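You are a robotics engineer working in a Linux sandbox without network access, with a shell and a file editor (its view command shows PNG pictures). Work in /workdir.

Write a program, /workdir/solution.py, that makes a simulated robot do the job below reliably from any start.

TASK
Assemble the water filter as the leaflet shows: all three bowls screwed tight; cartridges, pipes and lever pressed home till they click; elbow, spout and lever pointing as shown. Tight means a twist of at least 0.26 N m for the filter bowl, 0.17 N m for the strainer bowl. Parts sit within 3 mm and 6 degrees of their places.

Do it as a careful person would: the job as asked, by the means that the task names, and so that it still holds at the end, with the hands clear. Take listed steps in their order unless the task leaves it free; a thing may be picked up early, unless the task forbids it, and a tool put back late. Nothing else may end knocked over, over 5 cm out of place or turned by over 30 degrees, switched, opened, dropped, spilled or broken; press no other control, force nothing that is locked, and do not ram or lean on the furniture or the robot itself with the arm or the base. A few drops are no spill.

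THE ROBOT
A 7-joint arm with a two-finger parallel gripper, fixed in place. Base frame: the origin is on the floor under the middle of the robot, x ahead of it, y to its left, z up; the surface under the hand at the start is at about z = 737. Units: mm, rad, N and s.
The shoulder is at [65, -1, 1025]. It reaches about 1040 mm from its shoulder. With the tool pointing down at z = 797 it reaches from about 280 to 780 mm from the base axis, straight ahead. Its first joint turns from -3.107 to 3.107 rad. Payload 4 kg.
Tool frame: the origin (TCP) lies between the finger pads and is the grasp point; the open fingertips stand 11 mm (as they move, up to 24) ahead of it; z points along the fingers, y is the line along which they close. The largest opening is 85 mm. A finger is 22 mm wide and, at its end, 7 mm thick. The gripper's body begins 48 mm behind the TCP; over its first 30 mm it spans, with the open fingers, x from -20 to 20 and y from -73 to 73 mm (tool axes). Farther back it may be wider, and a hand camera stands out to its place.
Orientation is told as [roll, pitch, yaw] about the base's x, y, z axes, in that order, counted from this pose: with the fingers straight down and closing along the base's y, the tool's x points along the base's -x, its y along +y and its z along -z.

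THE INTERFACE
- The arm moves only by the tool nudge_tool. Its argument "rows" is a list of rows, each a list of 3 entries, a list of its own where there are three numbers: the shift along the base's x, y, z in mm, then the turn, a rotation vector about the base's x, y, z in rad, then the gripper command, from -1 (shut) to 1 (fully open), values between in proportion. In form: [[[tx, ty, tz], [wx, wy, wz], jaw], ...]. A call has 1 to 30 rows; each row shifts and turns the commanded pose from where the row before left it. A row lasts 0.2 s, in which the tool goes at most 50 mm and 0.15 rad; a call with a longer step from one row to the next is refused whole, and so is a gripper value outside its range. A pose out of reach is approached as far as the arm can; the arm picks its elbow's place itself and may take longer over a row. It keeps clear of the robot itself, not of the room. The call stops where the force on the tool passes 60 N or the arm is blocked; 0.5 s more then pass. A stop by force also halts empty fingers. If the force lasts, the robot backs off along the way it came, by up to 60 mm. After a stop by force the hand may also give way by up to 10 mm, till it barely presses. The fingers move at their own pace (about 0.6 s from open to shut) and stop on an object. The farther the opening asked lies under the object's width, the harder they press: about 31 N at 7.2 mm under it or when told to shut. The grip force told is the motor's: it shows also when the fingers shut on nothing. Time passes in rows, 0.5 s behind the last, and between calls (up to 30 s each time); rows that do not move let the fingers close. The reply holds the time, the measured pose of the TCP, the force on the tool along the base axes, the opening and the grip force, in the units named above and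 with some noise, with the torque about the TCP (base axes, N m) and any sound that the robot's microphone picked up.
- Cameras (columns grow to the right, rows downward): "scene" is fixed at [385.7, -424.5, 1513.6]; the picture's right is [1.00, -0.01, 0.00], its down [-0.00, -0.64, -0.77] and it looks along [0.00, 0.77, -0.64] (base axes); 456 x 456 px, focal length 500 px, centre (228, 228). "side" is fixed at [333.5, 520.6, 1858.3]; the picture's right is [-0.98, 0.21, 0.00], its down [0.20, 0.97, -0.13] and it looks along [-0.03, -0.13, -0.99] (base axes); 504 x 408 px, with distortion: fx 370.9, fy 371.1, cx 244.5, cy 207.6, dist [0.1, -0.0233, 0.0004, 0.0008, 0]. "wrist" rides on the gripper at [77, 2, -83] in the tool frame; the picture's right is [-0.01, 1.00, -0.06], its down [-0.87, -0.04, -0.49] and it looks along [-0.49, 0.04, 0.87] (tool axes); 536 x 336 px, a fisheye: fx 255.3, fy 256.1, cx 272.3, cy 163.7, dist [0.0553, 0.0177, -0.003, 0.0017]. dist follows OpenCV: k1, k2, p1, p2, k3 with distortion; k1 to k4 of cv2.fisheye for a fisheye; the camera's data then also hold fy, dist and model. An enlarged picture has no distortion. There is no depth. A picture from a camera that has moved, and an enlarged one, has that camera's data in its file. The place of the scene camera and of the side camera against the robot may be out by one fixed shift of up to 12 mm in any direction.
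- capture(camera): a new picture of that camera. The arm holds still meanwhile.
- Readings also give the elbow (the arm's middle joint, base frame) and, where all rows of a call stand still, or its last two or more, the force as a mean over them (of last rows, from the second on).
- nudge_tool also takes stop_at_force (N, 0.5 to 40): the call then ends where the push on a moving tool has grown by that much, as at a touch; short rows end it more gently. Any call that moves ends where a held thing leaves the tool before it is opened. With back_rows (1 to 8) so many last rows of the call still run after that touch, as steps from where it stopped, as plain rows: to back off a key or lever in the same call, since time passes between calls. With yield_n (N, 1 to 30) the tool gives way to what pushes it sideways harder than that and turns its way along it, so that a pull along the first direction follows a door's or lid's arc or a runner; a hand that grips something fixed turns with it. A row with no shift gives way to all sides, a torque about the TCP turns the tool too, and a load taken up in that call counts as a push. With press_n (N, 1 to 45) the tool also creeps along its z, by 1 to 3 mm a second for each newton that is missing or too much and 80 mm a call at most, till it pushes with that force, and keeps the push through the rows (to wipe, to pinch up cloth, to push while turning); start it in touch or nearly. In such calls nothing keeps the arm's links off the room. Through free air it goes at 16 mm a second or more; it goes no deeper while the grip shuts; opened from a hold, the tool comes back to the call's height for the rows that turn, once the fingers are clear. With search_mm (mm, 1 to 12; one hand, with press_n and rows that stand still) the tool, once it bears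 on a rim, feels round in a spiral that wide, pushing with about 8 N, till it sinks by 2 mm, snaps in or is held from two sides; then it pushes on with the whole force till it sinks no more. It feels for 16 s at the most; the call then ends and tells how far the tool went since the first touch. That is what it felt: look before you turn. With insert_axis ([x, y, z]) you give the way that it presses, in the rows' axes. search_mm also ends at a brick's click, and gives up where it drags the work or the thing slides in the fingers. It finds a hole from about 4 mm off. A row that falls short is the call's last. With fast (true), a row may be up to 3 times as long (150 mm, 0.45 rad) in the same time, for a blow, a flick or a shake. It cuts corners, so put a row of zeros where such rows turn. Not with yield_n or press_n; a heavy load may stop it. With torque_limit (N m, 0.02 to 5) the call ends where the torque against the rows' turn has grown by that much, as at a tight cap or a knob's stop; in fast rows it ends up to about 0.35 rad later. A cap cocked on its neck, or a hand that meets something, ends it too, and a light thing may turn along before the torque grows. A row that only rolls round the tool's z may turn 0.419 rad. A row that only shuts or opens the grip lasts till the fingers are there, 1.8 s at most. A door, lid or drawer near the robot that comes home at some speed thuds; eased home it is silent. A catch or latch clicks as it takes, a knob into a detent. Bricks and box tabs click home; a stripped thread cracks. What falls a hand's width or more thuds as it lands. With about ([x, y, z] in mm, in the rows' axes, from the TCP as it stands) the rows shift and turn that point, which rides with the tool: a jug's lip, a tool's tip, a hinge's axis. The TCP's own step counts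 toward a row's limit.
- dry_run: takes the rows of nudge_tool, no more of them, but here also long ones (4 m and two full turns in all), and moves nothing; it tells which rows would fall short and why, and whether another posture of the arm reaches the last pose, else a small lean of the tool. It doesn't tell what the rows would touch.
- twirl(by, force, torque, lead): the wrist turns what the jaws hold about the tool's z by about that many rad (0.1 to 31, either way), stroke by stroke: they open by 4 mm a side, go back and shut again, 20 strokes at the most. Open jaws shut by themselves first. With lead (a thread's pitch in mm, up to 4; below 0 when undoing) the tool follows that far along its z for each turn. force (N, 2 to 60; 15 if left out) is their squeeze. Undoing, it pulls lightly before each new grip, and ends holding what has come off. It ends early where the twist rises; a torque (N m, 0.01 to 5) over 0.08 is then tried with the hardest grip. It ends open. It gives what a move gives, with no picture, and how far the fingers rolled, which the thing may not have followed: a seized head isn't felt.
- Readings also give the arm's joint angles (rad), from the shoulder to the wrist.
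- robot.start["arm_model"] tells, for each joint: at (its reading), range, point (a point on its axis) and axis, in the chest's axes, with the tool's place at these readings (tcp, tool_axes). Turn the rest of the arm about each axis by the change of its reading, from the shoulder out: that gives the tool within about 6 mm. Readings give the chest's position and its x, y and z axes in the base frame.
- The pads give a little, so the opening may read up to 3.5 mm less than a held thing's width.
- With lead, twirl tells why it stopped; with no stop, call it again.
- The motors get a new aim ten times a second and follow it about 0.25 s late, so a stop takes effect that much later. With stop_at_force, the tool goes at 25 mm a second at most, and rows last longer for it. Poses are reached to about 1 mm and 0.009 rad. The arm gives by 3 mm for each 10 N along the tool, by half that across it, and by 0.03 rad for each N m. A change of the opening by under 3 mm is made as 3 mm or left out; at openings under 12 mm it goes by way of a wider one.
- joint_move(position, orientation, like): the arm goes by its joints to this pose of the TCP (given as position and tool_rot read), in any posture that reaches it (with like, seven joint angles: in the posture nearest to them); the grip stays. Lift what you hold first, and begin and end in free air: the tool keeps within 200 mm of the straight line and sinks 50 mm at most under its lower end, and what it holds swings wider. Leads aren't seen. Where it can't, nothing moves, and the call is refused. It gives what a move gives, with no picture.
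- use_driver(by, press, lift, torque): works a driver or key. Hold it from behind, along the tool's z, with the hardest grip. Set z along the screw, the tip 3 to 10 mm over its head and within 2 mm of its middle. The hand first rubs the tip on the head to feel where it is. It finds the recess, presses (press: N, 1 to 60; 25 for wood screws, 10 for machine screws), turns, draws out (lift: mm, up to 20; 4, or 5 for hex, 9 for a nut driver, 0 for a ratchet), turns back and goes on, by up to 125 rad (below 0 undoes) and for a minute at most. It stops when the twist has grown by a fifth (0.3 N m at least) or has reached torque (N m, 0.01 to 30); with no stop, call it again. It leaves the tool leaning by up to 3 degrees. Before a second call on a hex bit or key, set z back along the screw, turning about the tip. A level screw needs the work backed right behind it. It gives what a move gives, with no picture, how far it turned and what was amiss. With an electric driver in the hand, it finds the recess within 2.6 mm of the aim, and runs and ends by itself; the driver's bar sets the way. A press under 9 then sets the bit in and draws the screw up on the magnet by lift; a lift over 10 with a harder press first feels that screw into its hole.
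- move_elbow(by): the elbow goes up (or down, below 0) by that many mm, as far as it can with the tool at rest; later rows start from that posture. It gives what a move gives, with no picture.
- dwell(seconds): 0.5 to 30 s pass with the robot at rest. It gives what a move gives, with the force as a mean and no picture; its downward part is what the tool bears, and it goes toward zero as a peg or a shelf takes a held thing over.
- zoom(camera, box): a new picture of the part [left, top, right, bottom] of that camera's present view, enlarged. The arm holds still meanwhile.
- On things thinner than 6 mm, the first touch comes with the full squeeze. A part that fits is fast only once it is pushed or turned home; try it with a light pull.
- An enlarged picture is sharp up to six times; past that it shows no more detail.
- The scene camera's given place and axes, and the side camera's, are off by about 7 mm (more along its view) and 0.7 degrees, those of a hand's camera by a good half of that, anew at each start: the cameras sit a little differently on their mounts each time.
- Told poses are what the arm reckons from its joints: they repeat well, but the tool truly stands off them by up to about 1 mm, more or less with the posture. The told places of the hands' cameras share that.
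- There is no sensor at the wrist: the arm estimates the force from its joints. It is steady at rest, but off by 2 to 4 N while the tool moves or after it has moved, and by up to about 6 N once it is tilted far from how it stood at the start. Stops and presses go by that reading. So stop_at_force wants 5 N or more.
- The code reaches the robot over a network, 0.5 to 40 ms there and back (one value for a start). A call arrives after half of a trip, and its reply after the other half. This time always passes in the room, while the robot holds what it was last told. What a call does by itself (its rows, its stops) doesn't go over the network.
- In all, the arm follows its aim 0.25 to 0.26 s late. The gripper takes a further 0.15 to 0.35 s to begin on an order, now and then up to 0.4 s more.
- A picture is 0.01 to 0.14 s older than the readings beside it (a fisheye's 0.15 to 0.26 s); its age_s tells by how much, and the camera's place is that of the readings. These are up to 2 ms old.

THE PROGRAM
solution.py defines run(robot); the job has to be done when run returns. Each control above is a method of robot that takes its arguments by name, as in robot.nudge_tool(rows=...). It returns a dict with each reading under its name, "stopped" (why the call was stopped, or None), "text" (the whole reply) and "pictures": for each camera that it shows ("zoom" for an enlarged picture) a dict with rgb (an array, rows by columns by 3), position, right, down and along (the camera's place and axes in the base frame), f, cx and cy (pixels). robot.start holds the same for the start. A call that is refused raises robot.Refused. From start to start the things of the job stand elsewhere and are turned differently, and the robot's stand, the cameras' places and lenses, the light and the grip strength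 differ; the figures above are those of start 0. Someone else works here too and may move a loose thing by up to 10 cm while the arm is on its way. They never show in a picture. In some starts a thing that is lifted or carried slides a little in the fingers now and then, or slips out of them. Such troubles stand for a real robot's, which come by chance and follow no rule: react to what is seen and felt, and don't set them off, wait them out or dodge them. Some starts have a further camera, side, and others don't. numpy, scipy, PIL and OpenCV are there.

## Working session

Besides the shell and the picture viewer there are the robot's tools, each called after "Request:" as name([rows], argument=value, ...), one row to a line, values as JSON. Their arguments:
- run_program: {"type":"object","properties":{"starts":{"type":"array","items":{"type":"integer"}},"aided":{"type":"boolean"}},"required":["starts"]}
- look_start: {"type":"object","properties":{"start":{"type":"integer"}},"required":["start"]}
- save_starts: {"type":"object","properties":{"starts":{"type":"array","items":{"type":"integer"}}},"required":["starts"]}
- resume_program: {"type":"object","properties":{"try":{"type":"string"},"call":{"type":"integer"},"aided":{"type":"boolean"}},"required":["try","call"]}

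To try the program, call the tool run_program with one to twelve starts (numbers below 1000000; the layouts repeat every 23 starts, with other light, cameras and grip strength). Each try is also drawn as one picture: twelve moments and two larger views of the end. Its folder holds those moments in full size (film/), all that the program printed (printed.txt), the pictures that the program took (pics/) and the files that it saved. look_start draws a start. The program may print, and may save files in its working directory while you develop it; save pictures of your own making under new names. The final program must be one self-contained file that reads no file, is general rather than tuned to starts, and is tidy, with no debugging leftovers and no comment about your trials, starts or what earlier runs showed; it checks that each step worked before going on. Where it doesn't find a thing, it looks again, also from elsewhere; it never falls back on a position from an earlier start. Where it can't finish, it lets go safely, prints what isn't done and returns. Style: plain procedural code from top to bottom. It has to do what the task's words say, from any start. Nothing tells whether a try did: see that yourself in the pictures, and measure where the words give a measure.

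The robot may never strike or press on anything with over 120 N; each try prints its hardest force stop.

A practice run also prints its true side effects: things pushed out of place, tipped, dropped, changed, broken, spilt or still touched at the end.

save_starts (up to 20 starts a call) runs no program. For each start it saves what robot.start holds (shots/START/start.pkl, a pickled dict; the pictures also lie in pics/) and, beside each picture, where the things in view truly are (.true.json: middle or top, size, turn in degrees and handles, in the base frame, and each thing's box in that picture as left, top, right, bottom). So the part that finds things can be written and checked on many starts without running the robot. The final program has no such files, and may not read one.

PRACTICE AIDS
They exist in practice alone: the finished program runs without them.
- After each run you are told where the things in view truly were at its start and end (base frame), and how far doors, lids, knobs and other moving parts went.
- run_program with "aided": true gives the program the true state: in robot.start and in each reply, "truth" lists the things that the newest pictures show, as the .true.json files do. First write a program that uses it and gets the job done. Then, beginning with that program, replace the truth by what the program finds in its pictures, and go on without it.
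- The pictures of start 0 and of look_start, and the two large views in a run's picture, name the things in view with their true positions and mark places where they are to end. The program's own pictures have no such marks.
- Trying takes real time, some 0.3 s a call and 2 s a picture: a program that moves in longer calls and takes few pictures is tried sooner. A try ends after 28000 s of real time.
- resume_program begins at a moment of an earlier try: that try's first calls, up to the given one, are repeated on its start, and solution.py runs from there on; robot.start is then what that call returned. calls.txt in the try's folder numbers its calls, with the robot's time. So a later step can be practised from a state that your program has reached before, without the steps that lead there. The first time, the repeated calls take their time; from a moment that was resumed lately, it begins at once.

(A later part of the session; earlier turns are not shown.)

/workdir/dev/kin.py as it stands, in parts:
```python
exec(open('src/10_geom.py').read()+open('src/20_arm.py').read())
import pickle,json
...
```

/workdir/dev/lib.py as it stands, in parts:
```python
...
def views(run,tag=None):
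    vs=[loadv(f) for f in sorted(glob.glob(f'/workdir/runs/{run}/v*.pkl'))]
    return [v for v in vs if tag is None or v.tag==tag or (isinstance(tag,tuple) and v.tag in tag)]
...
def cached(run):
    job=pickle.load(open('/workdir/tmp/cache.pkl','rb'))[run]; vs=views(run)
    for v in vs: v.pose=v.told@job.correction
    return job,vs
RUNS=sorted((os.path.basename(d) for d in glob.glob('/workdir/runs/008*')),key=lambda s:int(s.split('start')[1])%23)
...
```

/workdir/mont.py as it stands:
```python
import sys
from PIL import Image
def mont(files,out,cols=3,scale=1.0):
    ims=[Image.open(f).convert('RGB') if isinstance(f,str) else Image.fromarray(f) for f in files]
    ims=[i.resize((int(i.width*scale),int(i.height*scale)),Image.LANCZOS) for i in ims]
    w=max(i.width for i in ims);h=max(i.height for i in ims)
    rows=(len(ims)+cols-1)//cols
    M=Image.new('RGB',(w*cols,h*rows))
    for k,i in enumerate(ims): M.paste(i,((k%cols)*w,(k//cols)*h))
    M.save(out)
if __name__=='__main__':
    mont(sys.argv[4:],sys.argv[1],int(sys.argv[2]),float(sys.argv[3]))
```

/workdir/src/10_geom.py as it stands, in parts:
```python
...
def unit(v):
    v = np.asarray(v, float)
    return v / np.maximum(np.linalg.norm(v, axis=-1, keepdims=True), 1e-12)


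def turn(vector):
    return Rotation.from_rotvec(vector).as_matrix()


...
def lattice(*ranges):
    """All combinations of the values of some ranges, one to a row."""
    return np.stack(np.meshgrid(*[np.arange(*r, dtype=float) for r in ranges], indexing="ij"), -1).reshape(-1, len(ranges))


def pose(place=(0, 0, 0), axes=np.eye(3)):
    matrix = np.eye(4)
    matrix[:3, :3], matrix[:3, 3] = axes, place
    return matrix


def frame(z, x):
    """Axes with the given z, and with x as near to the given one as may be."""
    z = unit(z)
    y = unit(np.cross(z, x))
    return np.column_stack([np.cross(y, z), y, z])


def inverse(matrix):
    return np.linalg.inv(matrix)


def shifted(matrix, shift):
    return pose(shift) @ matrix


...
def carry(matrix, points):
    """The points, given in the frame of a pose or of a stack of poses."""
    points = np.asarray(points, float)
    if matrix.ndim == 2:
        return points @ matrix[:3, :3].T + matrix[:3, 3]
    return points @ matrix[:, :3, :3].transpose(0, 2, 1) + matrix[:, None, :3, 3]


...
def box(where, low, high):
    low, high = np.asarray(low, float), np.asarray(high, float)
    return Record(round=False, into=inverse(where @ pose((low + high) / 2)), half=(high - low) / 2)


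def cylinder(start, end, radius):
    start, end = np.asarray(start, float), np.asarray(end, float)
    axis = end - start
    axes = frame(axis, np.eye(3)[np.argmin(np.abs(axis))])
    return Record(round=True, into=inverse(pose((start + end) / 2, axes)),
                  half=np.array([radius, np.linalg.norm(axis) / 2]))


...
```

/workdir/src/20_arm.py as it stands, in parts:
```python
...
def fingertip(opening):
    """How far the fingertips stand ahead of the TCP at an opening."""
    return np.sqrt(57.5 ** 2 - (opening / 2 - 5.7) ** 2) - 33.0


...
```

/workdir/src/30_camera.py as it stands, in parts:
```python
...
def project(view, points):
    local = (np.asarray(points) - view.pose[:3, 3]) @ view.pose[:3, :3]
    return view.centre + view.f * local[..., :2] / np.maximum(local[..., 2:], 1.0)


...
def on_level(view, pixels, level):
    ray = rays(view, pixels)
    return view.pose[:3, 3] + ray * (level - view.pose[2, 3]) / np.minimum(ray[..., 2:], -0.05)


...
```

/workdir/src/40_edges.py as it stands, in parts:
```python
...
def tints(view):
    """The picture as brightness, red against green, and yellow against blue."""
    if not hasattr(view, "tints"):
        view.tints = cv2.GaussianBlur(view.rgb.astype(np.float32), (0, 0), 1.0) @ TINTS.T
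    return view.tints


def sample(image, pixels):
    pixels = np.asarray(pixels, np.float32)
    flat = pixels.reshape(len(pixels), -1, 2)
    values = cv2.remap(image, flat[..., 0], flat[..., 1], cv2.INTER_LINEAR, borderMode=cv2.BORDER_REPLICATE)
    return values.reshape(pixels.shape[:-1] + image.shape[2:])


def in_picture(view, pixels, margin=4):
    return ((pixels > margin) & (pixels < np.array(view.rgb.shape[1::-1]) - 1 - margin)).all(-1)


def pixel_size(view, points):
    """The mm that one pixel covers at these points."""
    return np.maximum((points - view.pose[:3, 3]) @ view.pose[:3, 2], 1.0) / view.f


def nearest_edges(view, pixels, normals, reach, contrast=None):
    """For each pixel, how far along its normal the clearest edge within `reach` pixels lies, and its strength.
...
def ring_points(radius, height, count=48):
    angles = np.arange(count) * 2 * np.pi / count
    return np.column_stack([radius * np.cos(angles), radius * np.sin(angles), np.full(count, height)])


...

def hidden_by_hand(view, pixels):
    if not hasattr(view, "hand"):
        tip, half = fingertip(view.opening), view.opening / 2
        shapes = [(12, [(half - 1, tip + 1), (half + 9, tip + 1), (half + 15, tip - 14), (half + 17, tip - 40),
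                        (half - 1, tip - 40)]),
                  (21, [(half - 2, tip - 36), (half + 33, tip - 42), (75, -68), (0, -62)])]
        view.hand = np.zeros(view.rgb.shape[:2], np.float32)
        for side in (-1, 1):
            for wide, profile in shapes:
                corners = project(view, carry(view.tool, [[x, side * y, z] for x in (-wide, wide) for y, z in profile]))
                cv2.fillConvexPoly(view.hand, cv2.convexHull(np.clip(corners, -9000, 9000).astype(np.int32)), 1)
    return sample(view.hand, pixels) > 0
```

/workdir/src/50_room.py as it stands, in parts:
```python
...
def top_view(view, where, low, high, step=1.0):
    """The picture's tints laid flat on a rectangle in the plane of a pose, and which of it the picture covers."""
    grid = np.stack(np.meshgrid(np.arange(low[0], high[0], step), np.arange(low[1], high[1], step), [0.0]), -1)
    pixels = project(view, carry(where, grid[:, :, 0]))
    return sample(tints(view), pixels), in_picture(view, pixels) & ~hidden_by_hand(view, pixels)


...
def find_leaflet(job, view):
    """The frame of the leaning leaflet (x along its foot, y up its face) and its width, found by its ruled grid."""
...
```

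View /workdir/tmp/a.png

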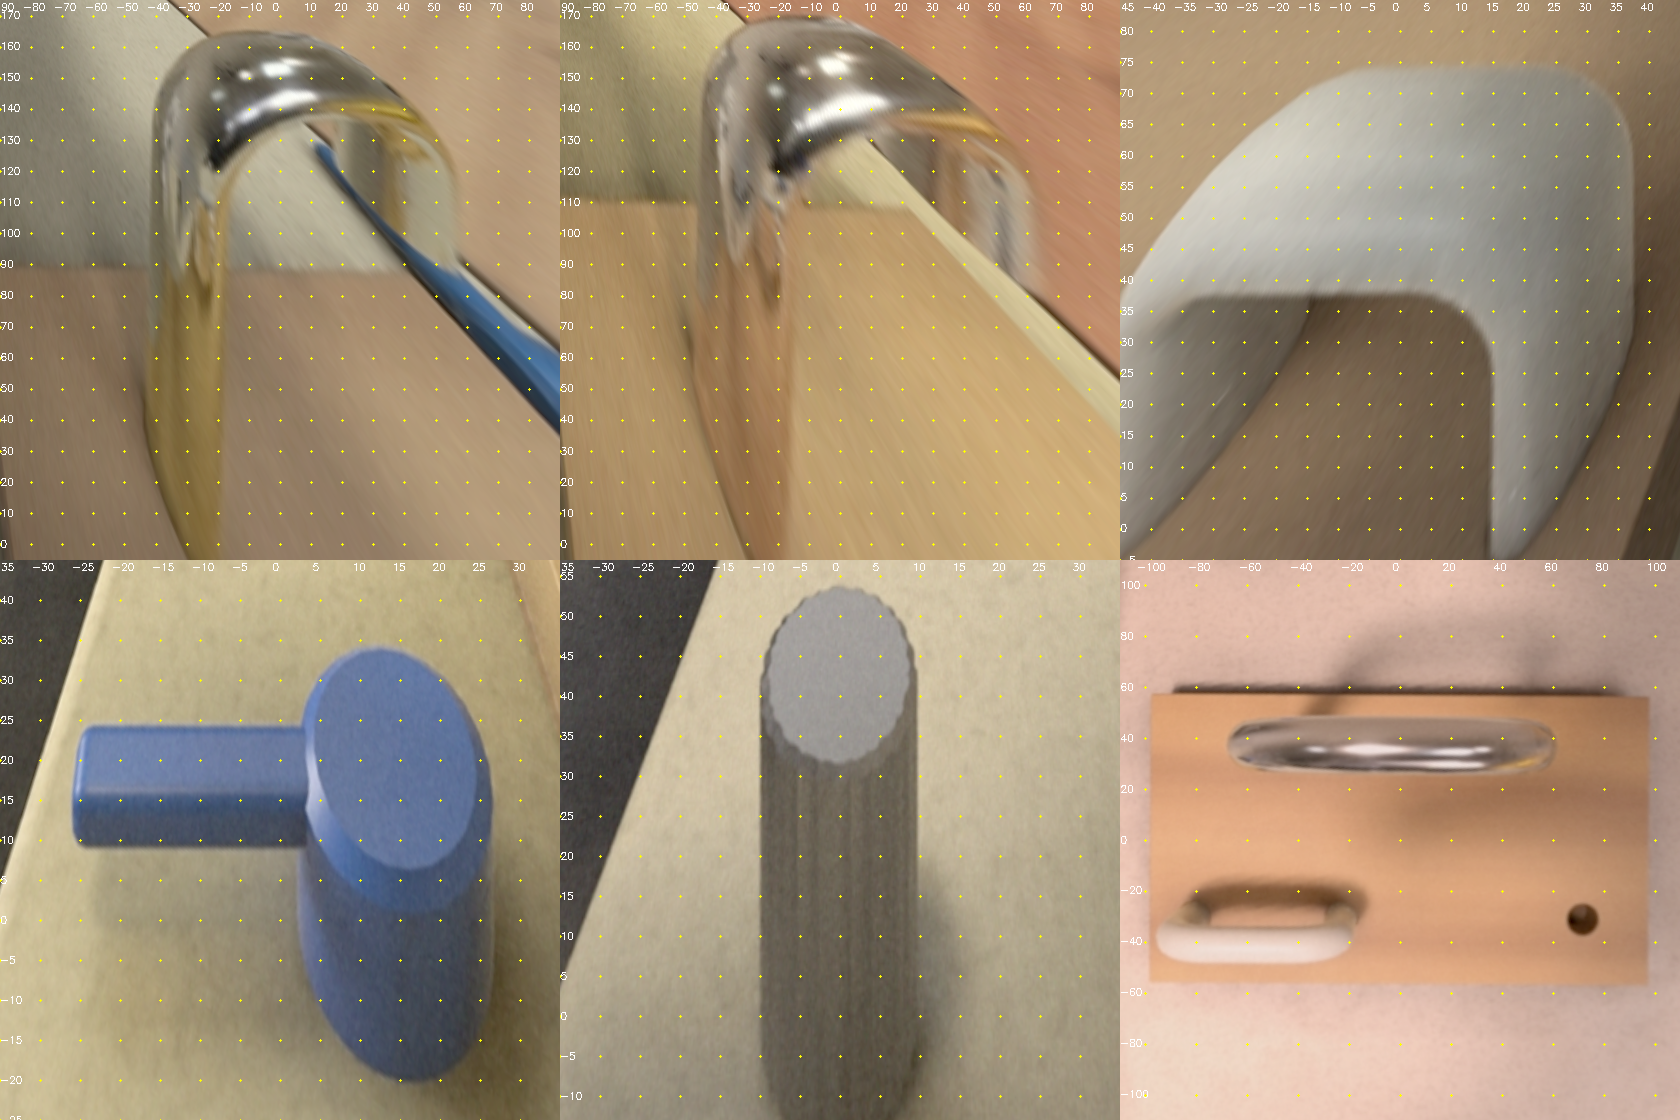

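```bash
cd /workdir && python3 - <<'E'
s=open('src/10_geom.py').read()
s+='''def blocked(solids, eye, points, swell=0.0):
    """Whether any of the solids, swollen by some mm, stands between the eye and each point."""
    hit = np.zeros(points.shape[:-1], bool)
    for solid in solids:
        start, half = carry(solid.into, eye), solid.half + swell
        ray = carry(solid.into, points) - start + 1e-7
        if solid.round:
            a, b = (ray[..., :2] ** 2).sum(-1), ray[..., :2] @ start[:2]
            root = np.sqrt(np.maximum(b * b - a * (start[:2] @ start[:2] - half[0] ** 2), 0))
            ends = [np.stack([(side * root - b) / a, (side * half[1] - start[2]) / ray[..., 2]], -1) for side in (-1, 1)]
        else:
            ends = [(side * half - start) / ray for side in (-1, 1)]
        hit |= np.maximum(np.minimum(*ends).max(-1), 0) < np.minimum(np.maximum(*ends).min(-1), 1)
    return hit


'''
open('src/10_geom.py','w').write(s)
s=open('src/40_edges.py').read()
s=s[:s.index('def hidden_by_hand')]
s+='''def hidden_by_hand(view, points):
    tip, half = fingertip(view.opening), view.opening / 2
    pieces = [((-11, half + 1, tip - 38), (11, half + 9, tip)), ((-11, half + 1, tip - 38), (11, half + 16, tip - 12)),
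              ((-20, half + 1, tip - 62), (20, half + 34, tip - 38))]
    fingers = [box(view.tool @ pose(axes=turn(Z * side)), *piece) for side in (0, np.pi) for piece in pieces]
    return blocked(fingers + [box(view.tool, (-20, -73, -90), (20, 73, -48))], view.pose[:3, 3], points, 1.5)


'''
open('src/40_edges.py','w').write(s)
s=open('src/50_room.py').read()
s=s.replace('''    pixels = project(view, carry(where, grid[:, :, 0]))
    return sample(tints(view), pixels), in_picture(view, pixels) & ~hidden_by_hand(view, pixels)''','''    points = carry(where, grid[:, :, 0])
    pixels = project(view, points)
    return sample(tints(view), pixels), in_picture(view, pixels) & ~hidden_by_hand(view, points)''')
open('src/50_room.py','w').write(s)
E
cat > src/60_kit.py <<'E'
# ---------------------------------------------------------------- the shapes of the kit
#
# A part's frame has its origin under the part's foot and z up, as it sits on the manifold.
# A piece of a part has solids, sharp edges (point, tangent) and round flanks (point on the axis, axis, radius).

def spaced(start, end, step=2.0):
    count = int(np.linalg.norm(np.subtract(end, start)) / step) + 1
    return np.linspace(start, end, 2 * count + 1)[1::2]


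def rim(middle, radius, axis=Z):
    around = ring_points(1, 0, int(radius * 2) + 10) @ frame(axis, Y).T
    return Record(solids=[], edges=np.hstack([middle + radius * around, np.cross(axis, around)]), flanks=[])


def rod(start, end, radius):
    axis = unit(np.subtract(end, start))
    return Record(solids=[cylinder(start, end, radius)], edges=[],
                  flanks=[[*point, *axis, radius] for point in spaced(start, end)])


def tube(line, radius):
    return [rod(start, end, radius) for start, end in zip(line, line[1:])]


def bend(middle, radius, first, last, count):
    return [np.add(middle, [-radius * np.cos(a), 0, radius * np.sin(a)]) for a in np.linspace(first, last, count)]


def block(low, high, step=2.0):
    corners = np.where(lattice(*[(0, 2)] * 3), high, low)
    edges = [[*point, *unit(b - a)] for a in corners for b in corners if (a != b).sum() == 1 and (b >= a).all()
             for point in spaced(a, b, step)]
    return Record(solids=[box(np.eye(4), low, high)], edges=edges, flanks=[])


def shape(scale, pieces, colour, spots, rests, **more):
    """A kind of part at the kit's scale. Its colour shows at the spots; a rest is a turn and its middle's height."""
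    solids = [Record(round=s.round, into=pose(s.into[:3, 3] * scale, s.into[:3, :3]), half=s.half * scale)
              for piece in pieces for s in piece.solids]
    edges = np.array([e for piece in pieces for e in piece.edges]).reshape(-1, 6) * np.repeat([scale, 1], 3)
    flanks = np.array([f for piece in pieces for f in piece.flanks]).reshape(-1, 7) * np.repeat([scale, 1, scale], [3, 3, 1])
    spots = np.array(spots, float) * scale
    middle = spots.mean(0)
    balls = np.vstack([np.pad(edges[::3, :3], ((0, 0), (0, 1))), flanks[flanks[:, 6] < 7 * scale][::3][:, [0, 1, 2, 6]]])
    return Record(solids=solids, edges=edges, flanks=flanks, colour=colour, spots=spots, middle=middle, balls=balls,
                  size=np.linalg.norm(balls[:, :3] - middle, axis=1).max(),
                  rests=[pose(Z * height * scale, turn(vector)) @ pose(-middle) for vector, height in rests], **more)


def kit_shapes(scale):
    quarter = np.pi / 2

    def can(pieces, colour, radius, height):
        rests = [(Y * quarter, radius), (Y * 0, height / 2), (Y * np.pi, height / 2)]
        return shape(scale, pieces, colour, spaced(Z * 4, Z * (height - 4), 6), rests,
                     round=True, radius=radius * scale, height=height * scale)

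    ring = [rim(Z * 4, 28), rim(Z * 4, 22.7)]
    cartridge = [rim(Z * 0, 15.8), rod(Z * 0, Z * 20, 15.9), rim(Z * 20, 15.8), rod(Z * 20, Z * 88, 15.5),
                 rim(Z * 88, 15.8), rod(Z * 88, Z * 93.5, 15.9), rim(Z * 93.7, 15.8)]
    bowl = [rim(Z * 0, 27), rod(Z * 0, Z * 16, 27.2), rim(Z * 16, 27), rod(Z * 16, Z * 105, 26.7), rim(Z * 105.5, 26.6)]
    strainer = [rim(Z * 0, 18.6), rod(Z * 0, Z * 17, 18.8), rim(Z * 17, 18.6), rod(Z * 17, Z * 53.5, 18.3),
                rim(Z * 53.8, 18.2)]
    gauze = [rim(Z * 0, 9.6), rod(Z * 0, Z * 43, 9.6), rim(Z * 43.5, 8.9)]
    link = tube([(-28, 0, 0), *bend((-14, 0, 44), 14, 0, quarter, 6), *bend((14, 0, 44), 14, quarter, np.pi, 6),
                 (28, 0, 0)], 6)
    spout = tube([(0, 0, 0), *bend((33, 0, 119), 33, 0, np.pi, 19), (66, 0, 108)], 6)
    elbow = [rim(Z * 0.5, 4.5), rod(Z * 2, Z * 34, 5.8), rim(Z * 35, 8.7), rod(Z * 35.5, Z * 53, 9), rim(Z * 55.8, 6.3),
             rod((9, 0, 46), (17, 0, 46), 7.2), rim((17, 0, 46), 7.1, X), rod((17, 0, 46), (36, 0, 46), 5.3),
             rim((37, 0, 46), 4.2, X)]
    lever = [rim(Z * 0, 11.8), rod(Z * 0, Z * 19, 11.8), rim(Z * 19, 11.8), rim(Z * 21, 10),
             block((12, -3.9, 13), (39.7, 3.9, 19.5))]
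    rack = [block((-95, -55, 0), (95, 55, 22), 4.0), rim((70, -30, 22), 6.3)]
    upright = [(Y * 0, 0)]
    return {
        "seal ring": shape(scale, ring, "red", ring_points(25.4, 2, 16), [(Y * 0, 14 / scale + 2), (Y * 0, 2)],
                           round=True),
        "white cartridge": can(cartridge, "pale", 16, 95),
        "black cartridge": can(cartridge, "dark", 16, 95),
        "filter bowl": can(bowl, "blue", 27.2, 108),
        "strainer gauze": can(gauze, "grey", 9.8, 43.5),
        "strainer bowl": can(strainer, "pale", 18.8, 56),
        "link pipe": shape(scale, link, "pale", spaced((-20, 0, 57), (20, 0, 57), 5), [(Y * 0, 61), (X * quarter, 6)],
                           round=False),
        "inlet elbow": shape(scale, elbow, "blue", [*spaced(Z * 2, Z * 54, 5), *spaced((8, 0, 46), (35, 0, 46), 5)],
                             [(X * 1.49, 8.2), (X * -1.49, 8.2)], round=False),
        "tap lever": shape(scale, lever, "blue", [*ring_points(8, 16, 6), *spaced((12, 0, 16), (38, 0, 16), 5)],
                           [(Y * 0, 16), (X * np.pi, 5)], round=False),
        "curved spout": shape(scale, spout, "grey", bend((33, 0, 119), 33, 0, np.pi, 9),
                              [(Y * 0.03, 140.5), (X * quarter, 6), (X * -quarter, 6)], round=False),
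        "pipe rack": shape(scale, rack, "wood", lattice((-80, 81, 32), (-45, 46, 30), (22, 23)), [(Y * 0, 22)],
                           round=False),
    }


E
cat > src/70_find.py <<'E'
# ---------------------------------------------------------------- finding parts

COLOURS = ("red", "blue", "wood", "dark", "pale", "grey")
WAYS = 8  # edges are sorted into so many directions
ON_TABLE = (10, 10, 0.6, 0.008, 0.008, 0.3)  # how freely a part at rest may shift and turn in a fit


def outline(kind, where, eye):
    """The points of a part's edges that are seen from the eye, and their tangents, in the part's frame."""
    eye = carry(inverse(where), eye)
    middle, axis, radius = kind.flanks[:, :3], kind.flanks[:, 3:6], kind.flanks[:, 6:]
    aside = np.cross(axis, eye - middle)
    sine = np.minimum(radius / (np.linalg.norm(aside, axis=1, keepdims=True) + 1e-6), 1)
    near, aside = np.cross(unit(aside), axis) * sine, unit(aside) * np.sqrt(1 - sine ** 2)
    broadside = np.linalg.norm(np.cross(axis, unit(eye - middle)), axis=1) * np.sqrt(1 - sine[:, 0] ** 2)
    kept = np.arange(len(middle)) * 0.618 % 1 < 1.3 * broadside - 0.1
    edges = np.vstack([kind.edges] + [np.hstack([middle + radius * (near + side * aside), axis])[kept] for side in (-1, 1)])
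    edges = edges[~blocked(kind.solids, eye, edges[:, :3], -0.45)]
    return edges[:, :3], edges[:, 3:]


def drawn(view, where, points, tangents):
    """The pixels of edge points, and the edges' normals in the picture."""
    pixels = project(view, carry(where, points))
    return pixels, unit((project(view, carry(where, points + tangents)) - pixels)[:, ::-1] * [1, -1])


def seen_edges(view, kind, where, reach, others):
    """Points of a part's outline, where they are seen, the normals in mm a pixel, and how clear the edges are."""
    points, tangents = outline(kind, where, view.pose[:3, 3])
    world = carry(where, points)
    pixels, normals = drawn(view, where, points, tangents)
    size = pixel_size(view, world)
    offset, strength = nearest_edges(view, pixels, normals, np.clip(reach / size.mean(), 1.5, 40))
    shown = in_picture(view, pixels, 6) & ~hidden_by_hand(view, world) & ~blocked(others, view.pose[:3, 3], world, -1.0)
    found = points, pixels + normals * offset[:, None], normals * size[:, None], strength ** 2 / (strength ** 2 + 0.018 ** 2)
    return [column[shown] for column in found]


def fit_pose(views, kind, guess, freedom, others=(), about=None, reaches=(3.0, 2.0, 1.2, 0.8)):
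    """Fits a part's outline to the views. Gives its pose and the share of the outline that is seen there.

    `freedom` tells how far the part may well be shifted along and turned about the axes of the frame `about`.
    """
    about = pose(carry(guess, kind.middle)) if about is None else about
    within = inverse(about) @ guess

    def placed(x):
        return about @ pose(x[:3] * freedom[:3], turn(x[3:] * freedom[3:])) @ within

    def misses(x):
        where = placed(x)
        return np.concatenate([((project(view, carry(where, points)) - pixels) * normals).sum(1)
                               for view, (points, pixels, normals, _) in zip(views, seen)])

    x = np.zeros(6)
    for reach in reaches:
        seen = [seen_edges(view, kind, placed(x), reach, others) for view in views]
        clear = np.concatenate([edges[3] for edges in seen])
        if len(clear) < 12:
            return guess, 0.0
        slopes = np.column_stack([misses(x + step) - misses(x) for step in np.eye(6) * 1e-3]) * 1e3
        for _ in range(3):
            left = misses(x)
            weight = clear / (1 + (left / (0.4 * reach)) ** 2) ** 2
            x = x - np.linalg.solve(slopes.T * weight @ slopes + np.eye(6), slopes.T @ (weight * left) + x)
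    grain = np.concatenate([np.linalg.norm(edges[2], axis=1) for edges in seen])
    return placed(x), float((clear * np.exp(-0.5 * (misses(x) / (0.3 + grain)) ** 2)).sum() / (len(clear) + 5))


def cue_maps(job, view, others, cell):
    """Coarse maps of the picture: its edges by direction, then how well it shows each of the COLOURS."""
    image = tints(view)
    down, right = (slope / (image[..., :1] + 25) for slope in np.gradient(image, axis=(0, 1)))
    rises = [np.linalg.norm(right * np.cos(a) + down * np.sin(a), axis=2) for a in np.arange(WAYS) * np.pi / WAYS]
    rises = np.maximum(np.array(rises) - 1.5 * np.roll(rises, WAYS // 2, 0), 0) ** 2
    spread = np.ones((int(cell) * 2 + 1,) * 2)
    edges = [cv2.dilate((rise / (rise + 0.016 ** 2)).astype(np.float32), spread) for rise in rises]
    edges = [edge - 0.5 * across for edge, across in zip(edges, np.roll(edges, WAYS // 2, 0))]
    grid = lattice((0, image.shape[0], cell), (0, image.shape[1], cell))[:, ::-1]
    grid = grid.reshape(len(np.arange(0, image.shape[0], cell)), -1, 2)
    ground, coarse = on_level(view, grid, job.level + 5), sample(image, grid)
    hidden = hidden_by_hand(view, ground) | blocked(others, view.pose[:3, 3], ground, 2.0)
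    hues = coarse[..., 1:] / (coarse[..., :1] + 12)
    bare = ~hidden & over_worktop(job, ground, 0)
    bare = bare if bare.sum() > 100 else np.ones_like(bare)
    bare &= coarse[..., 0] >= np.median(coarse[bare, 0])
    light = coarse[..., 0] / np.median(coarse[bare, 0])
    red, yellow = np.moveaxis(hues - np.median(hues[bare], 0), -1, 0)
    plain = np.minimum(2 - np.abs(red) / 0.09, 2 - np.abs(yellow + 0.08) / 0.14)
    colours = np.clip([red / 0.25 - 0.8, -yellow / 0.25 - 1, np.minimum(yellow / 0.12 - 0.8, 3 - red / 0.2),
                       np.minimum(2.5 - light / 0.25, plain + 1), np.minimum(light / 0.15 - 2, plain), plain], 0, 1)
    maps = np.array([sample(cv2.blur(edge, spread.shape), grid) for edge in edges] + list(colours), np.float32)
    maps[:, hidden] = 0.15
    return maps


def over_worktop(job, points, margin):
    flat = carry(inverse(job.worktop), points)[..., :2]
    return ((flat > job.extent[0] - margin) & (flat < job.extent[1] + margin)).all(-1)


def match_near(view, maps, cell, kind, where, reach):
    """Slides a part's outline over the maps, by up to `reach` cells. Gives the best merit and the pose there."""
    pixels, normals = drawn(view, where, *outline(kind, where, view.pose[:3, 3]))
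    ways = np.round(np.arctan2(normals[:, 1], normals[:, 0]) * WAYS / np.pi).astype(int) % WAYS
    windows = np.lib.stride_tricks.sliding_window_view(maps, (2 * reach + 1,) * 2, (1, 2))

    def mean_at(layers, pixels):
        cells = np.clip(np.round(pixels / cell).astype(int) + reach + 1, 0, np.array(windows.shape[2:0:-1]) - 1)
        return windows[layers, cells[:, 1], cells[:, 0]].mean(0)

    every = len(pixels) // 70 + 1
    merit = mean_at(ways[::every], pixels[::every])
    merit *= 0.15 + 0.85 * mean_at(WAYS + COLOURS.index(kind.colour), project(view, carry(where, kind.spots)))
    best = np.array(np.unravel_index(merit.argmax(), merit.shape))[::-1] - reach
    middle = carry(where, kind.middle)
    return merit.max(), shifted(where, on_level(view, project(view, middle) + best * cell, middle[2]) - middle)


def search(job, view, kind, rests, others):
    """The poses at which a part of this kind may be in the view, each with its merit, the best first."""
    middle = on_level(view, np.array(view.rgb.shape[1::-1]) / 2, job.level)
    grain = max(kind.size / 30, 1.5)
    cell, reach = grain / pixel_size(view, middle), int(42 / grain)
    maps = cue_maps(job, view, others, cell)
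    promise = maps[:WAYS].max(0) * ndimage.maximum_filter(maps[WAYS + COLOURS.index(kind.colour)], 5) > 0.4
    padded = np.pad(maps, ((0, 0),) + ((2 * reach + 1,) * 2,) * 2, constant_values=0.15)
    matches = []
    for row, column in lattice((reach, maps.shape[1], 2 * reach), (reach, maps.shape[2], 2 * reach)).astype(int):
        if promise[row - reach:row + reach, column - reach:column + reach].sum() < 8:
            continue
        for lie in rests:
            place = on_level(view, np.array([column, row]) * cell, job.level + carry(lie, kind.middle)[2])
            if over_worktop(job, place, 130):
                count = 1 if kind.round and abs(lie[2, 2]) > 0.9 else int(2 * kind.size / grain)
                for yaw in np.arange(count) * 2 * np.pi / count:
                    where = pose([*place[:2], job.level], turn(Z * yaw)) @ lie
                    matches.append(match_near(view, padded, cell, kind, where, reach))
    found = []
    for merit, where in sorted(matches, key=lambda match: -match[0])[:60]:
        gaps = [np.abs(carry(where, kind.spots) - carry(other, kind.spots)).max() for _, _, other in found]
        if len(found) < 6 and merit > 0.2 and min(gaps, default=99) > 12:
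            fitted, share = fit_pose([view], kind, where, ON_TABLE, others, reaches=(1.5 * grain, grain, 1.0))
            found.append((np.sqrt(merit * share), fitted, where))
    return [entry[:2] for entry in sorted(found, key=lambda entry: -entry[0])]


E
cat > dev/mkcache.py <<'E'
exec(open('dev/t_room.py').read().split("if __name__")[0])
C=pickle.load(open('tmp/cache.pkl','rb'))
for run in RUNS:
    job,vs=cached(run)
    job.leaflet=find_leaflet(job,[v for v in vs if v.tag=='leaflet'][0])
    C[run]=job
pickle.dump(C,open('tmp/cache.pkl','wb'))
E
python3 dev/mkcache.py
cat >> dev/lib.py <<'E'
def room_others(job):
    L,w=job.leaflet; s=job.scale
    foot=pose(L[:3,3],frame(Z,L[:3,0]))
    return [box(L,[-.505*w,0,-3],[.505*w,.73*w,0]),box(foot,[-.505*w,0,0],[.505*w,.459*w,8]),box(job.manifold,np.array([-160,-66,0])*s,np.array([160,66,33])*s)]
def draw(v,kind,where,im=None,col=(0,255,0)):
    im=v.rgb.copy() if im is None else im
    for p in project(v,carry(where,outline(kind,where,v.pose[:3,3])[0])): cv2.circle(im,(int(p[0]*8),int(p[1]*8)),6,col,-1,cv2.LINE_AA,3)
    return im
def crop(v,im,point,half,size=300):
    c=project(v,point); h=half/pixel_size(v,point); k=size/2/h
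    return cv2.warpAffine(im,np.array([[k,0,size/2-k*c[0]],[0,k,size/2-k*c[1]]]),(size,size))
E
cat > dev/t_search.py <<'E'
exec(open('dev/lib.py').read())
from multiprocessing import Pool
names=sys.argv[1].split(',') if len(sys.argv)>1 else ['pipe rack','seal ring','filter bowl','black cartridge','inlet elbow','tap lever','white cartridge','strainer bowl','strainer gauze']
def one(run):
    job,vs=cached(run); K=kit_shapes(job.scale); others=room_others(job)
    sv=[v for v in vs if v.tag=='survey']; out=run[9:].rjust(3)+' '; t0=time.time(); res={}
    for name in names:
        k=K[name]; rests=k.rests[1:2] if 'gauze' in name else k.rests[:2] if 'elbow' in name else k.rests[:1]
        c=sorted([m for v in sv for m in search(job,v,k,rests,others)],key=lambda m:-m[0])
        T={tuple(np.round(np.array(t['centre'])/10)):np.array(t['centre']) for v in sv for t in v.truth if t['name']==name}.values()
        T=list(T) or [np.array(t['centre']) for t in job.truth.values() if t['name']==name]
        d=np.array([[np.linalg.norm((carry(w,k.middle)-t)[:2]) for t in T] for _,w in c]+[[999]*len(T)]); m=np.array([a for a,_ in c]+[0])
        out+='| %s %s f%d '%(name.split()[0][:3]+name.split()[1][:2],','.join('%d'%(100*(m*(d[:,i]<16)).max()) for i in range(len(T))),100*(m*(d.min(1)>=16)).max())
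        res[name]=[c[(m*(d[:,i]<16)).argmax()][1] for i in range(len(T)) if d[:,i].min()<16]
        for w in res[name]: others=others+[Record(round=s.round,half=s.half,into=s.into@inverse(w)) for s in k.solids]
    return out+'%.0fs'%(time.time()-t0),res
R={}
for run,(o,res) in zip(RUNS,Pool(2).imap(one,RUNS)): print(o,flush=True); R[run]=res
if len(sys.argv)==1: pickle.dump(R,open('tmp/found.pkl','wb'))
E
OMP_NUM_THREADS=1 OPENBLAS_NUM_THREADS=1 python3 dev/t_search.py
```

```text
 23 | pipra 68 f40 | seari 96,95 f30 | filbo 76,75 f0 | blaca 83 f49 | inlel 73 f40 | taple 76 f40 | whica 74 f51 | strbo 77 f43 | strga 79 f53 20s
  1 | pipra 77 f44 | seari 95,95 f0 | filbo 76,71 f49 | blaca 81 f52 | inlel 70 f38 | taple 75 f38 | whica 58 f41 | strbo 48 f41 | strga 75 f46 20s
  2 | pipra 79 f53 | seari 95,95 f0 | filbo 80,78 f40 | blaca 75 f47 | inlel 70 f37 | taple 78 f43 | whica 59 f42 | strbo 54 f49 | strga 79 f48 18s
  3 | pipra 0 f43 | seari 95,95 f0 | filbo 79,73 f47 | blaca 81 f44 | inlel 68 f43 | taple 73 f41 | whica 72 f43 | strbo 53 f45 | strga 70 f47 19s
  4 | pipra 86 f45 | seari 95,94 f0 | filbo 81,75 f48 | blaca 76 f51 | inlel 75 f43 | taple 86 f50 | whica 57 f44 | strbo 63 f43 | strga 78 f47 21s
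  5 | pipra 69 f36 | seari 96,96 f0 | filbo 82,78 f55 | blaca 76 f57 | inlel 70 f40 | taple 69 f53 | whica 68 f48 | strbo 63 f42 | strga 68 f55 20s
  6 | pipra 77 f38 | seari 96,95 f0 | filbo 77,77 f0 | blaca 77 f52 | inlel 73 f45 | taple 75 f54 | whica 76 f54 | strbo 64 f50 | strga 70 f49 20s
 30 | pipra 39 f36 | seari 96,95 f0 | filbo 77,82 f35 | blaca 75 f51 | inlel 67 f44 | taple 88 f54 | whica 77 f56 | strbo 63 f42 | strga 74 f49 21s
  8 | pipra 79 f52 | seari 96,96 f0 | filbo 78,72 f0 | blaca 77 f47 | inlel 62 f41 | taple 79 f40 | whica 55 f51 | strbo 55 f36 | strga 54 f50 21s
  9 | pipra 81 f33 | seari 96,96 f0 | filbo 79,78 f34 | blaca 68 f54 | inlel 68 f43 | taple 81 f42 | whica 74 f52 | strbo 71 f52 | strga 79 f52 19s
 10 | pipra 78 f46 | seari 96,96 f0 | filbo 78,84 f0 | blaca 66 f52 | inlel 65 f44 | taple 74 f42 | whica 65 f43 | strbo 65 f45 | strga 67 f50 25s
 11 | pipra 83 f51 | seari 95,94 f0 | filbo 80,77 f0 | blaca 71 f49 | inlel 60 f41 | taple 81 f41 | whica 45 f48 | strbo 49 f42 | strga 72 f53 22s
```

```bash
cd /workdir && cat > dev/t_fit.py <<'E'
exec(open('dev/lib.py').read())
R=pickle.load(open('tmp/found.pkl','rb'))
def fits(run,names=None):
    job,vs=cached(run); K=kit_shapes(job.scale); others=room_others(job)
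    F=dict(R[run]); s=job.scale
    if F['pipe rack']:
        r=F['pipe rack'][0]
        if r[:3,0]@job.worktop[:3,0]<0: r=r@pose(axes=turn(Z*np.pi))
        F['link pipe']=[r@pose(np.array([-50,-30,4])*s)]; F['curved spout']=[r@pose(np.array([-40.5,35,3])*s,turn(Y*.03))]
    for name,ws in F.items():
        if names and name not in names: continue
        k=K[name]
        for w in ws:
            V=[v for v in vs if v.tag==name and np.linalg.norm((v.point-carry(w,k.middle))[:2])<25]
            if not V: continue
            w2,q=fit_pose(V,k,w,np.array((10,10,3,.05,.05,.3)),others)
            yield job,name,k,V,w,w2,q
if __name__=='__main__':
    ims=[]
    for job,name,k,V,w,w2,q in fits(RUNS[int(sys.argv[1])]):
        print(name,'%.2f'%q,carry(w2,k.middle)-carry(w,k.middle),w2[2,:3])
        for v in V: ims.append(crop(v,draw(v,k,w2),carry(w2,k.middle),min(k.size*1.15,70)))
    mont(ims,'tmp/a.png',6,1)
E
python3 dev/t_fit.py 5
```

```text
seal ring 0.95 [-0.28 -0.94 -0.12] [ 0.01 -0.    1.  ]
seal ring 0.89 [-0.16 -0.63 -0.36] [ 0.01 -0.01  1.  ]
filter bowl 0.77 [ 0.45 -0.96  0.43] [-1.   -0.   -0.01]
filter bowl 0.83 [ 0.76  0.09 -0.44] [-1.   -0.   -0.01]
black cartridge 0.83 [ 0.5  -0.83 -0.17] [-1.    0.    0.01]
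inlet elbow 0.72 [ 0.09 -0.4   0.52] [ 0.01 -1.    0.09]
tap lever 0.79 [ 0.34 -0.4  -0.25] [ 0.01 -0.01  1.  ]
white cartridge 0.74 [-1.62 -0.1   0.57] [-1.   -0.   -0.01]
strainer bowl 0.68 [-0.55 -0.17  0.32] [-1.   -0.   -0.01]
strainer gauze 0.84 [-0.73  0.04  0.87] [-0.01  0.01  1.  ]
link pipe 0.89 [ 0.12 -0.68 -0.78] [-0.   -0.01  1.  ]
curved spout 0.77 [ 2.52 -3.3  -0.46] [-0.02 -0.    1.  ]
```

View /workdir/tmp/a.png

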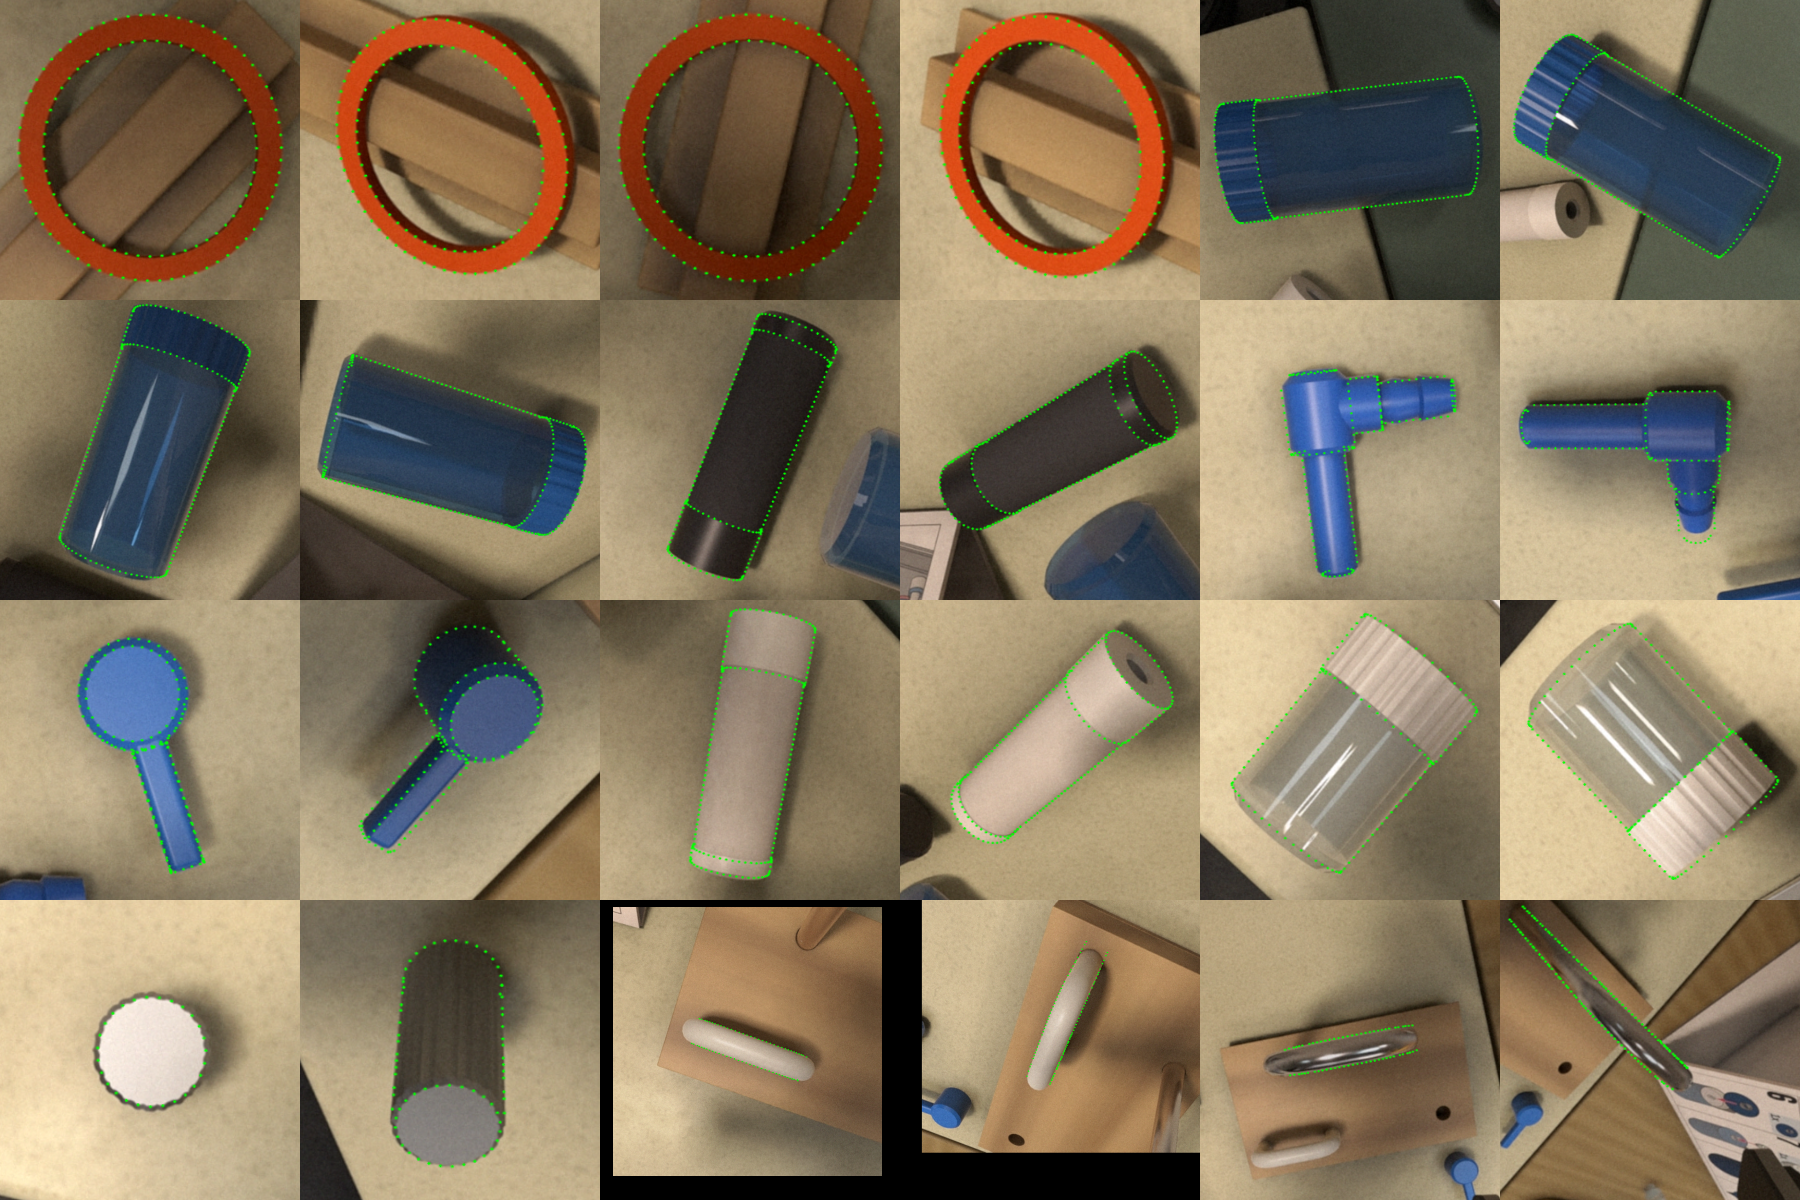

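```bash
cd /workdir && cat > tmp/a.py <<'E'
exec(open('dev/t_fit.py').read().split("if __name__")[0])
from collections import defaultdict
S=defaultdict(list); B=defaultdict(list)
for run in RUNS:
    for job,name,k,V,w,w2,q in fits(run):
        if len(V)<2 or 'pipe' in name or 'spout' in name: continue
        for _ in range(2): w2,q=fit_pose(V,k,w2,np.array((10,10,3,.3,.3,.3)),room_others(job))
        s=job.scale
        S[name].append([q,(carry(w2,k.middle)[2]-job.level)/s,*w2[2,[0,2]]])
        rows=[];J=[];r=[]
        for v in V:
            p,px,n,c=seen_edges(v,k,w2,1.0,room_others(job))
            f=lambda p: ((project(v,carry(w2,p))-px)*n).sum(1)
            r0=f(p); g=np.column_stack([f(p+e*.01)-r0 for e in np.eye(3)])*100
            for pi,gi,ri,ci in zip(p,g,r0,c):
                if ci<.4: continue
                isedge=np.abs(k.edges[:,:3]-pi).sum(1).min()<1e-6
                u=pi/s
                if name=='inlet elbow' and u[0]>9.2: ax=X; rad=(u-[0,0,46])*[0,1,1]
                elif name=='tap lever' and u[0]>12.2:
                    rows.append({'arm y':gi[1]*np.sign(u[1]),'arm z%d'%(u[2]>16):gi[2],'arm x':gi[0]*(u[0]>39.5)}); J.append([*gi,*np.cross(pi,gi)]); r.append(ri); continue
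                else: ax=Z; rad=u*[1,1,0]
                key=('rim%.1f '%(u@ax) if isedge else 'rod ')+'r%.1f'%np.linalg.norm(rad)
                d={key+' dr':gi@unit(rad)}
                if isedge: d[key+' da']=gi@ax
                if ax is X: d['barb z']=gi[2]
                rows.append(d); J.append([*gi,*np.cross(pi,gi)]); r.append(ri)
        if q>.5: B[name.replace('white ','').replace('black ','')].append((rows,np.array(J),np.array(r)))
for n,a in S.items(): a=np.array(a); print(n,len(a),np.median(a,0).round(3).tolist(),a.std(0),'minq %.2f'%a[:,0].min())
for n,b in B.items():
    keys=sorted({k for rows,_,_ in b for d in rows for k in d}); x=np.zeros(len(keys))
    for it in range(4):
        H=np.eye(len(keys))*3; g=np.zeros(len(keys))
        for rows,J,r in b:
            A=np.array([[d.get(k,0) for k in keys] for d in rows]); w=1/np.sqrt(1+((r+A@x)/.4)**2)
            Jw=J*w[:,None]; P=np.eye(len(r))-Jw@np.linalg.pinv(Jw,1e-4); Aw=P@(A*w[:,None]); H+=Aw.T@Aw; g+=Aw.T@(r*w)
        x=-np.linalg.solve(H,g)
    print(n,', '.join('%s %.2f'%a for a in zip(keys,x)))
E
python3 tmp/a.py
```

```text
seal ring 24 [0.908, 15.883, 0.015, 1.0] [0.03 1.   0.01 0.  ] minq 0.80
filter bowl 24 [0.831, 27.331, -1.0, -0.008] [0.05 0.41 0.   0.01] minq 0.67
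black cartridge 12 [0.821, 16.151, -1.0, 0.008] [0.02 0.46 0.   0.01] minq 0.78
inlet elbow 12 [0.738, 7.976, -0.011, 0.066] [0.02 1.17 0.05 0.03] minq 0.71
tap lever 12 [0.789, 15.87, -0.006, 1.0] [0.03 0.64 0.02 0.  ] minq 0.68
white cartridge 12 [0.732, 16.511, -1.0, 0.004] [0.06 0.66 0.   0.01] minq 0.59
strainer bowl 12 [0.646, 18.842, -1.0, -0.002] [0.09 0.86 0.   0.02] minq 0.36
strainer gauze 12 [0.818, 22.604, -0.014, 1.0] [0.04 0.74 0.01 0.  ] minq 0.73
seal ring rim4.0 r22.7 da 0.02, rim4.0 r22.7 dr 0.25, rim4.0 r28.0 da -0.02, rim4.0 r28.0 dr 0.16
filter bowl rim0.0 r27.0 da 0.11, rim0.0 r27.0 dr 0.27, rim105.5 r26.6 da -0.21, rim105.5 r26.6 dr -0.07, rim16.0 r27.0 da 0.10, rim16.0 r27.0 dr 0.21, rod r26.7 dr -0.02, rod r27.2 dr 0.20
cartridge rim0.0 r15.8 da 0.48, rim0.0 r15.8 dr 0.30, rim20.0 r15.8 da -0.24, rim20.0 r15.8 dr 0.25, rim88.0 r15.8 da -0.33, rim88.0 r15.8 dr 0.30, rim93.7 r15.8 da 0.09, rim93.7 r15.8 dr 0.26, rod r15.5 dr 0.13, rod r15.9 dr 0.14
inlet elbow barb z 0.02, rim0.5 r4.5 da -0.36, rim0.5 r4.5 dr 0.10, rim17.0 r7.1 da -0.35, rim17.0 r7.1 dr -0.21, rim35.0 r8.7 da 0.23, rim35.0 r8.7 dr -0.10, rim37.0 r4.2 da 0.22, rim37.0 r4.2 dr -0.11, rim55.8 r6.3 da 0.12, rim55.8 r6.3 dr -0.22, rod r5.3 dr 0.06, rod r5.8 dr -0.02, rod r7.2 dr 0.03, rod r9.0 dr -0.16
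tap lever arm x -0.07, arm y -0.06, arm z0 0.73, arm z1 -0.58, rim0.0 r11.8 da -0.06, rim0.0 r11.8 dr 0.20, rim13.0 r12.0 da 0.05, rim13.0 r12.0 dr -0.77, rim13.0 r12.4 da 0.03, rim13.0 r12.4 dr -0.55, rim13.8 r12.6 da -0.00, rim13.8 r12.6 dr -0.09, rim15.4 r12.6 da -0.00, rim15.4 r12.6 dr -0.22, rim17.1 r12.6 da -0.00, rim17.1 r12.6 dr -0.25, rim18.7 r12.6 da 0.00, rim18.7 r12.6 dr -0.28, rim19.0 r11.8 da -0.28, rim19.0 r11.8 dr 0.15, rim19.5 r12.0 da 0.09, rim19.5 r12.0 dr -0.92, rim19.5 r12.4 da -0.01, rim19.5 r12.4 dr -0.85, rim21.0 r10.0 da 0.04, rim21.0 r10.0 dr 0.01, rod r11.8 dr 0.03
strainer bowl rim0.0 r18.6 da 0.32, rim0.0 r18.6 dr 0.01, rim17.0 r18.6 da -0.27, rim17.0 r18.6 dr -0.19, rim53.8 r18.2 da -0.05, rim53.8 r18.2 dr -0.07, rod r18.3 dr 0.01, rod r18.8 dr -0.01
strainer gauze rim0.0 r9.6 da -0.13, rim0.0 r9.6 dr 0.20, rim43.5 r8.9 da 0.13, rim43.5 r8.9 dr -0.10, rod r9.6 dr 0.16
```

```bash
cd /workdir && python3 - <<'E'
s=open('src/60_kit.py').read()
a=s.index('    ring = [rim'); b=s.index('    link = tube')
s=s[:a]+'''    ring = [rim(Z * 4, 28.1), rim(Z * 4, 22.9)]
    cartridge = [rim(Z * 0.5, 16), rod(Z * 0.5, Z * 20, 16), rim(Z * 19.8, 16), rod(Z * 20, Z * 88, 15.6),
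                 rim(Z * 87.7, 16), rod(Z * 88, Z * 93.8, 16), rim(Z * 93.8, 16)]
    bowl = [rim(Z * 0, 27.3), rod(Z * 0, Z * 16, 27.4), rim(Z * 16, 27.2), rod(Z * 16, Z * 105, 26.7),
            rim(Z * 105.2, 26.6)]
    strainer = [rim(Z * 0, 18.6), rod(Z * 0, Z * 16.3, 18.8), rim(Z * 16.3, 18.5), rod(Z * 16.3, Z * 53.3, 18.3),
                rim(Z * 53.4, 18.2)]
    gauze = [rim(Z * 0, 9.8), rod(Z * 0, Z * 43, 9.8), rim(Z * 43.8, 8.8)]
'''+s[b:]
s=s.replace('rim(Z * 0.5, 4.5)','rim(Z * 0, 4.6)').replace('rim(Z * 55.8, 6.3)','rim(Z * 55.9, 6.1)').replace('rim((17, 0, 46), 7.1, X)','rim((16.8, 0, 46), 7, X)')
s=s.replace('[rim(Z * 0, 11.8), rod(Z * 0, Z * 19, 11.8), rim(Z * 19, 11.8)','[rim(Z * 0, 11.9), rod(Z * 0, Z * 19, 11.9), rim(Z * 18.8, 11.9)').replace('block((12, -3.9, 13), (39.7, 3.9, 19.5))','block((11.2, -3.9, 13.5), (39.7, 3.9, 19))')
s=s.replace('"blue", 27.2, 108','"blue", 27.4, 108').replace('9.8, 43.5)','9.8, 43.8)')
open('src/60_kit.py','w').write(s)
E
cat > tmp/a.py <<'E'
exec(open('dev/lib.py').read())
ims=[]
for i,j in ((3,3),(3,4),(7,3),(11,0),(11,1)):
    job,vs=cached(RUNS[i]); v=[v for v in vs if v.tag=='survey'][j]
    m=cue_maps(job,v,room_others(job),2.0)
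    g=lambda a: cv2.resize((np.clip(a,0,1)*255).astype('u1'),(360,360))
    ims+=[cv2.resize(v.rgb,(360,360)),g(np.dstack([m[:8].max(0)]*3)),g(np.dstack([m[8],m[10],m[9]])),g(np.dstack([m[11],m[12],m[13]]))]
ims=[ims[4*c+r] for r in range(4) for c in range(5)]
mont(ims,'tmp/a.png',5,1)
E
python3 tmp/a.py
```

```text
(no output)
```

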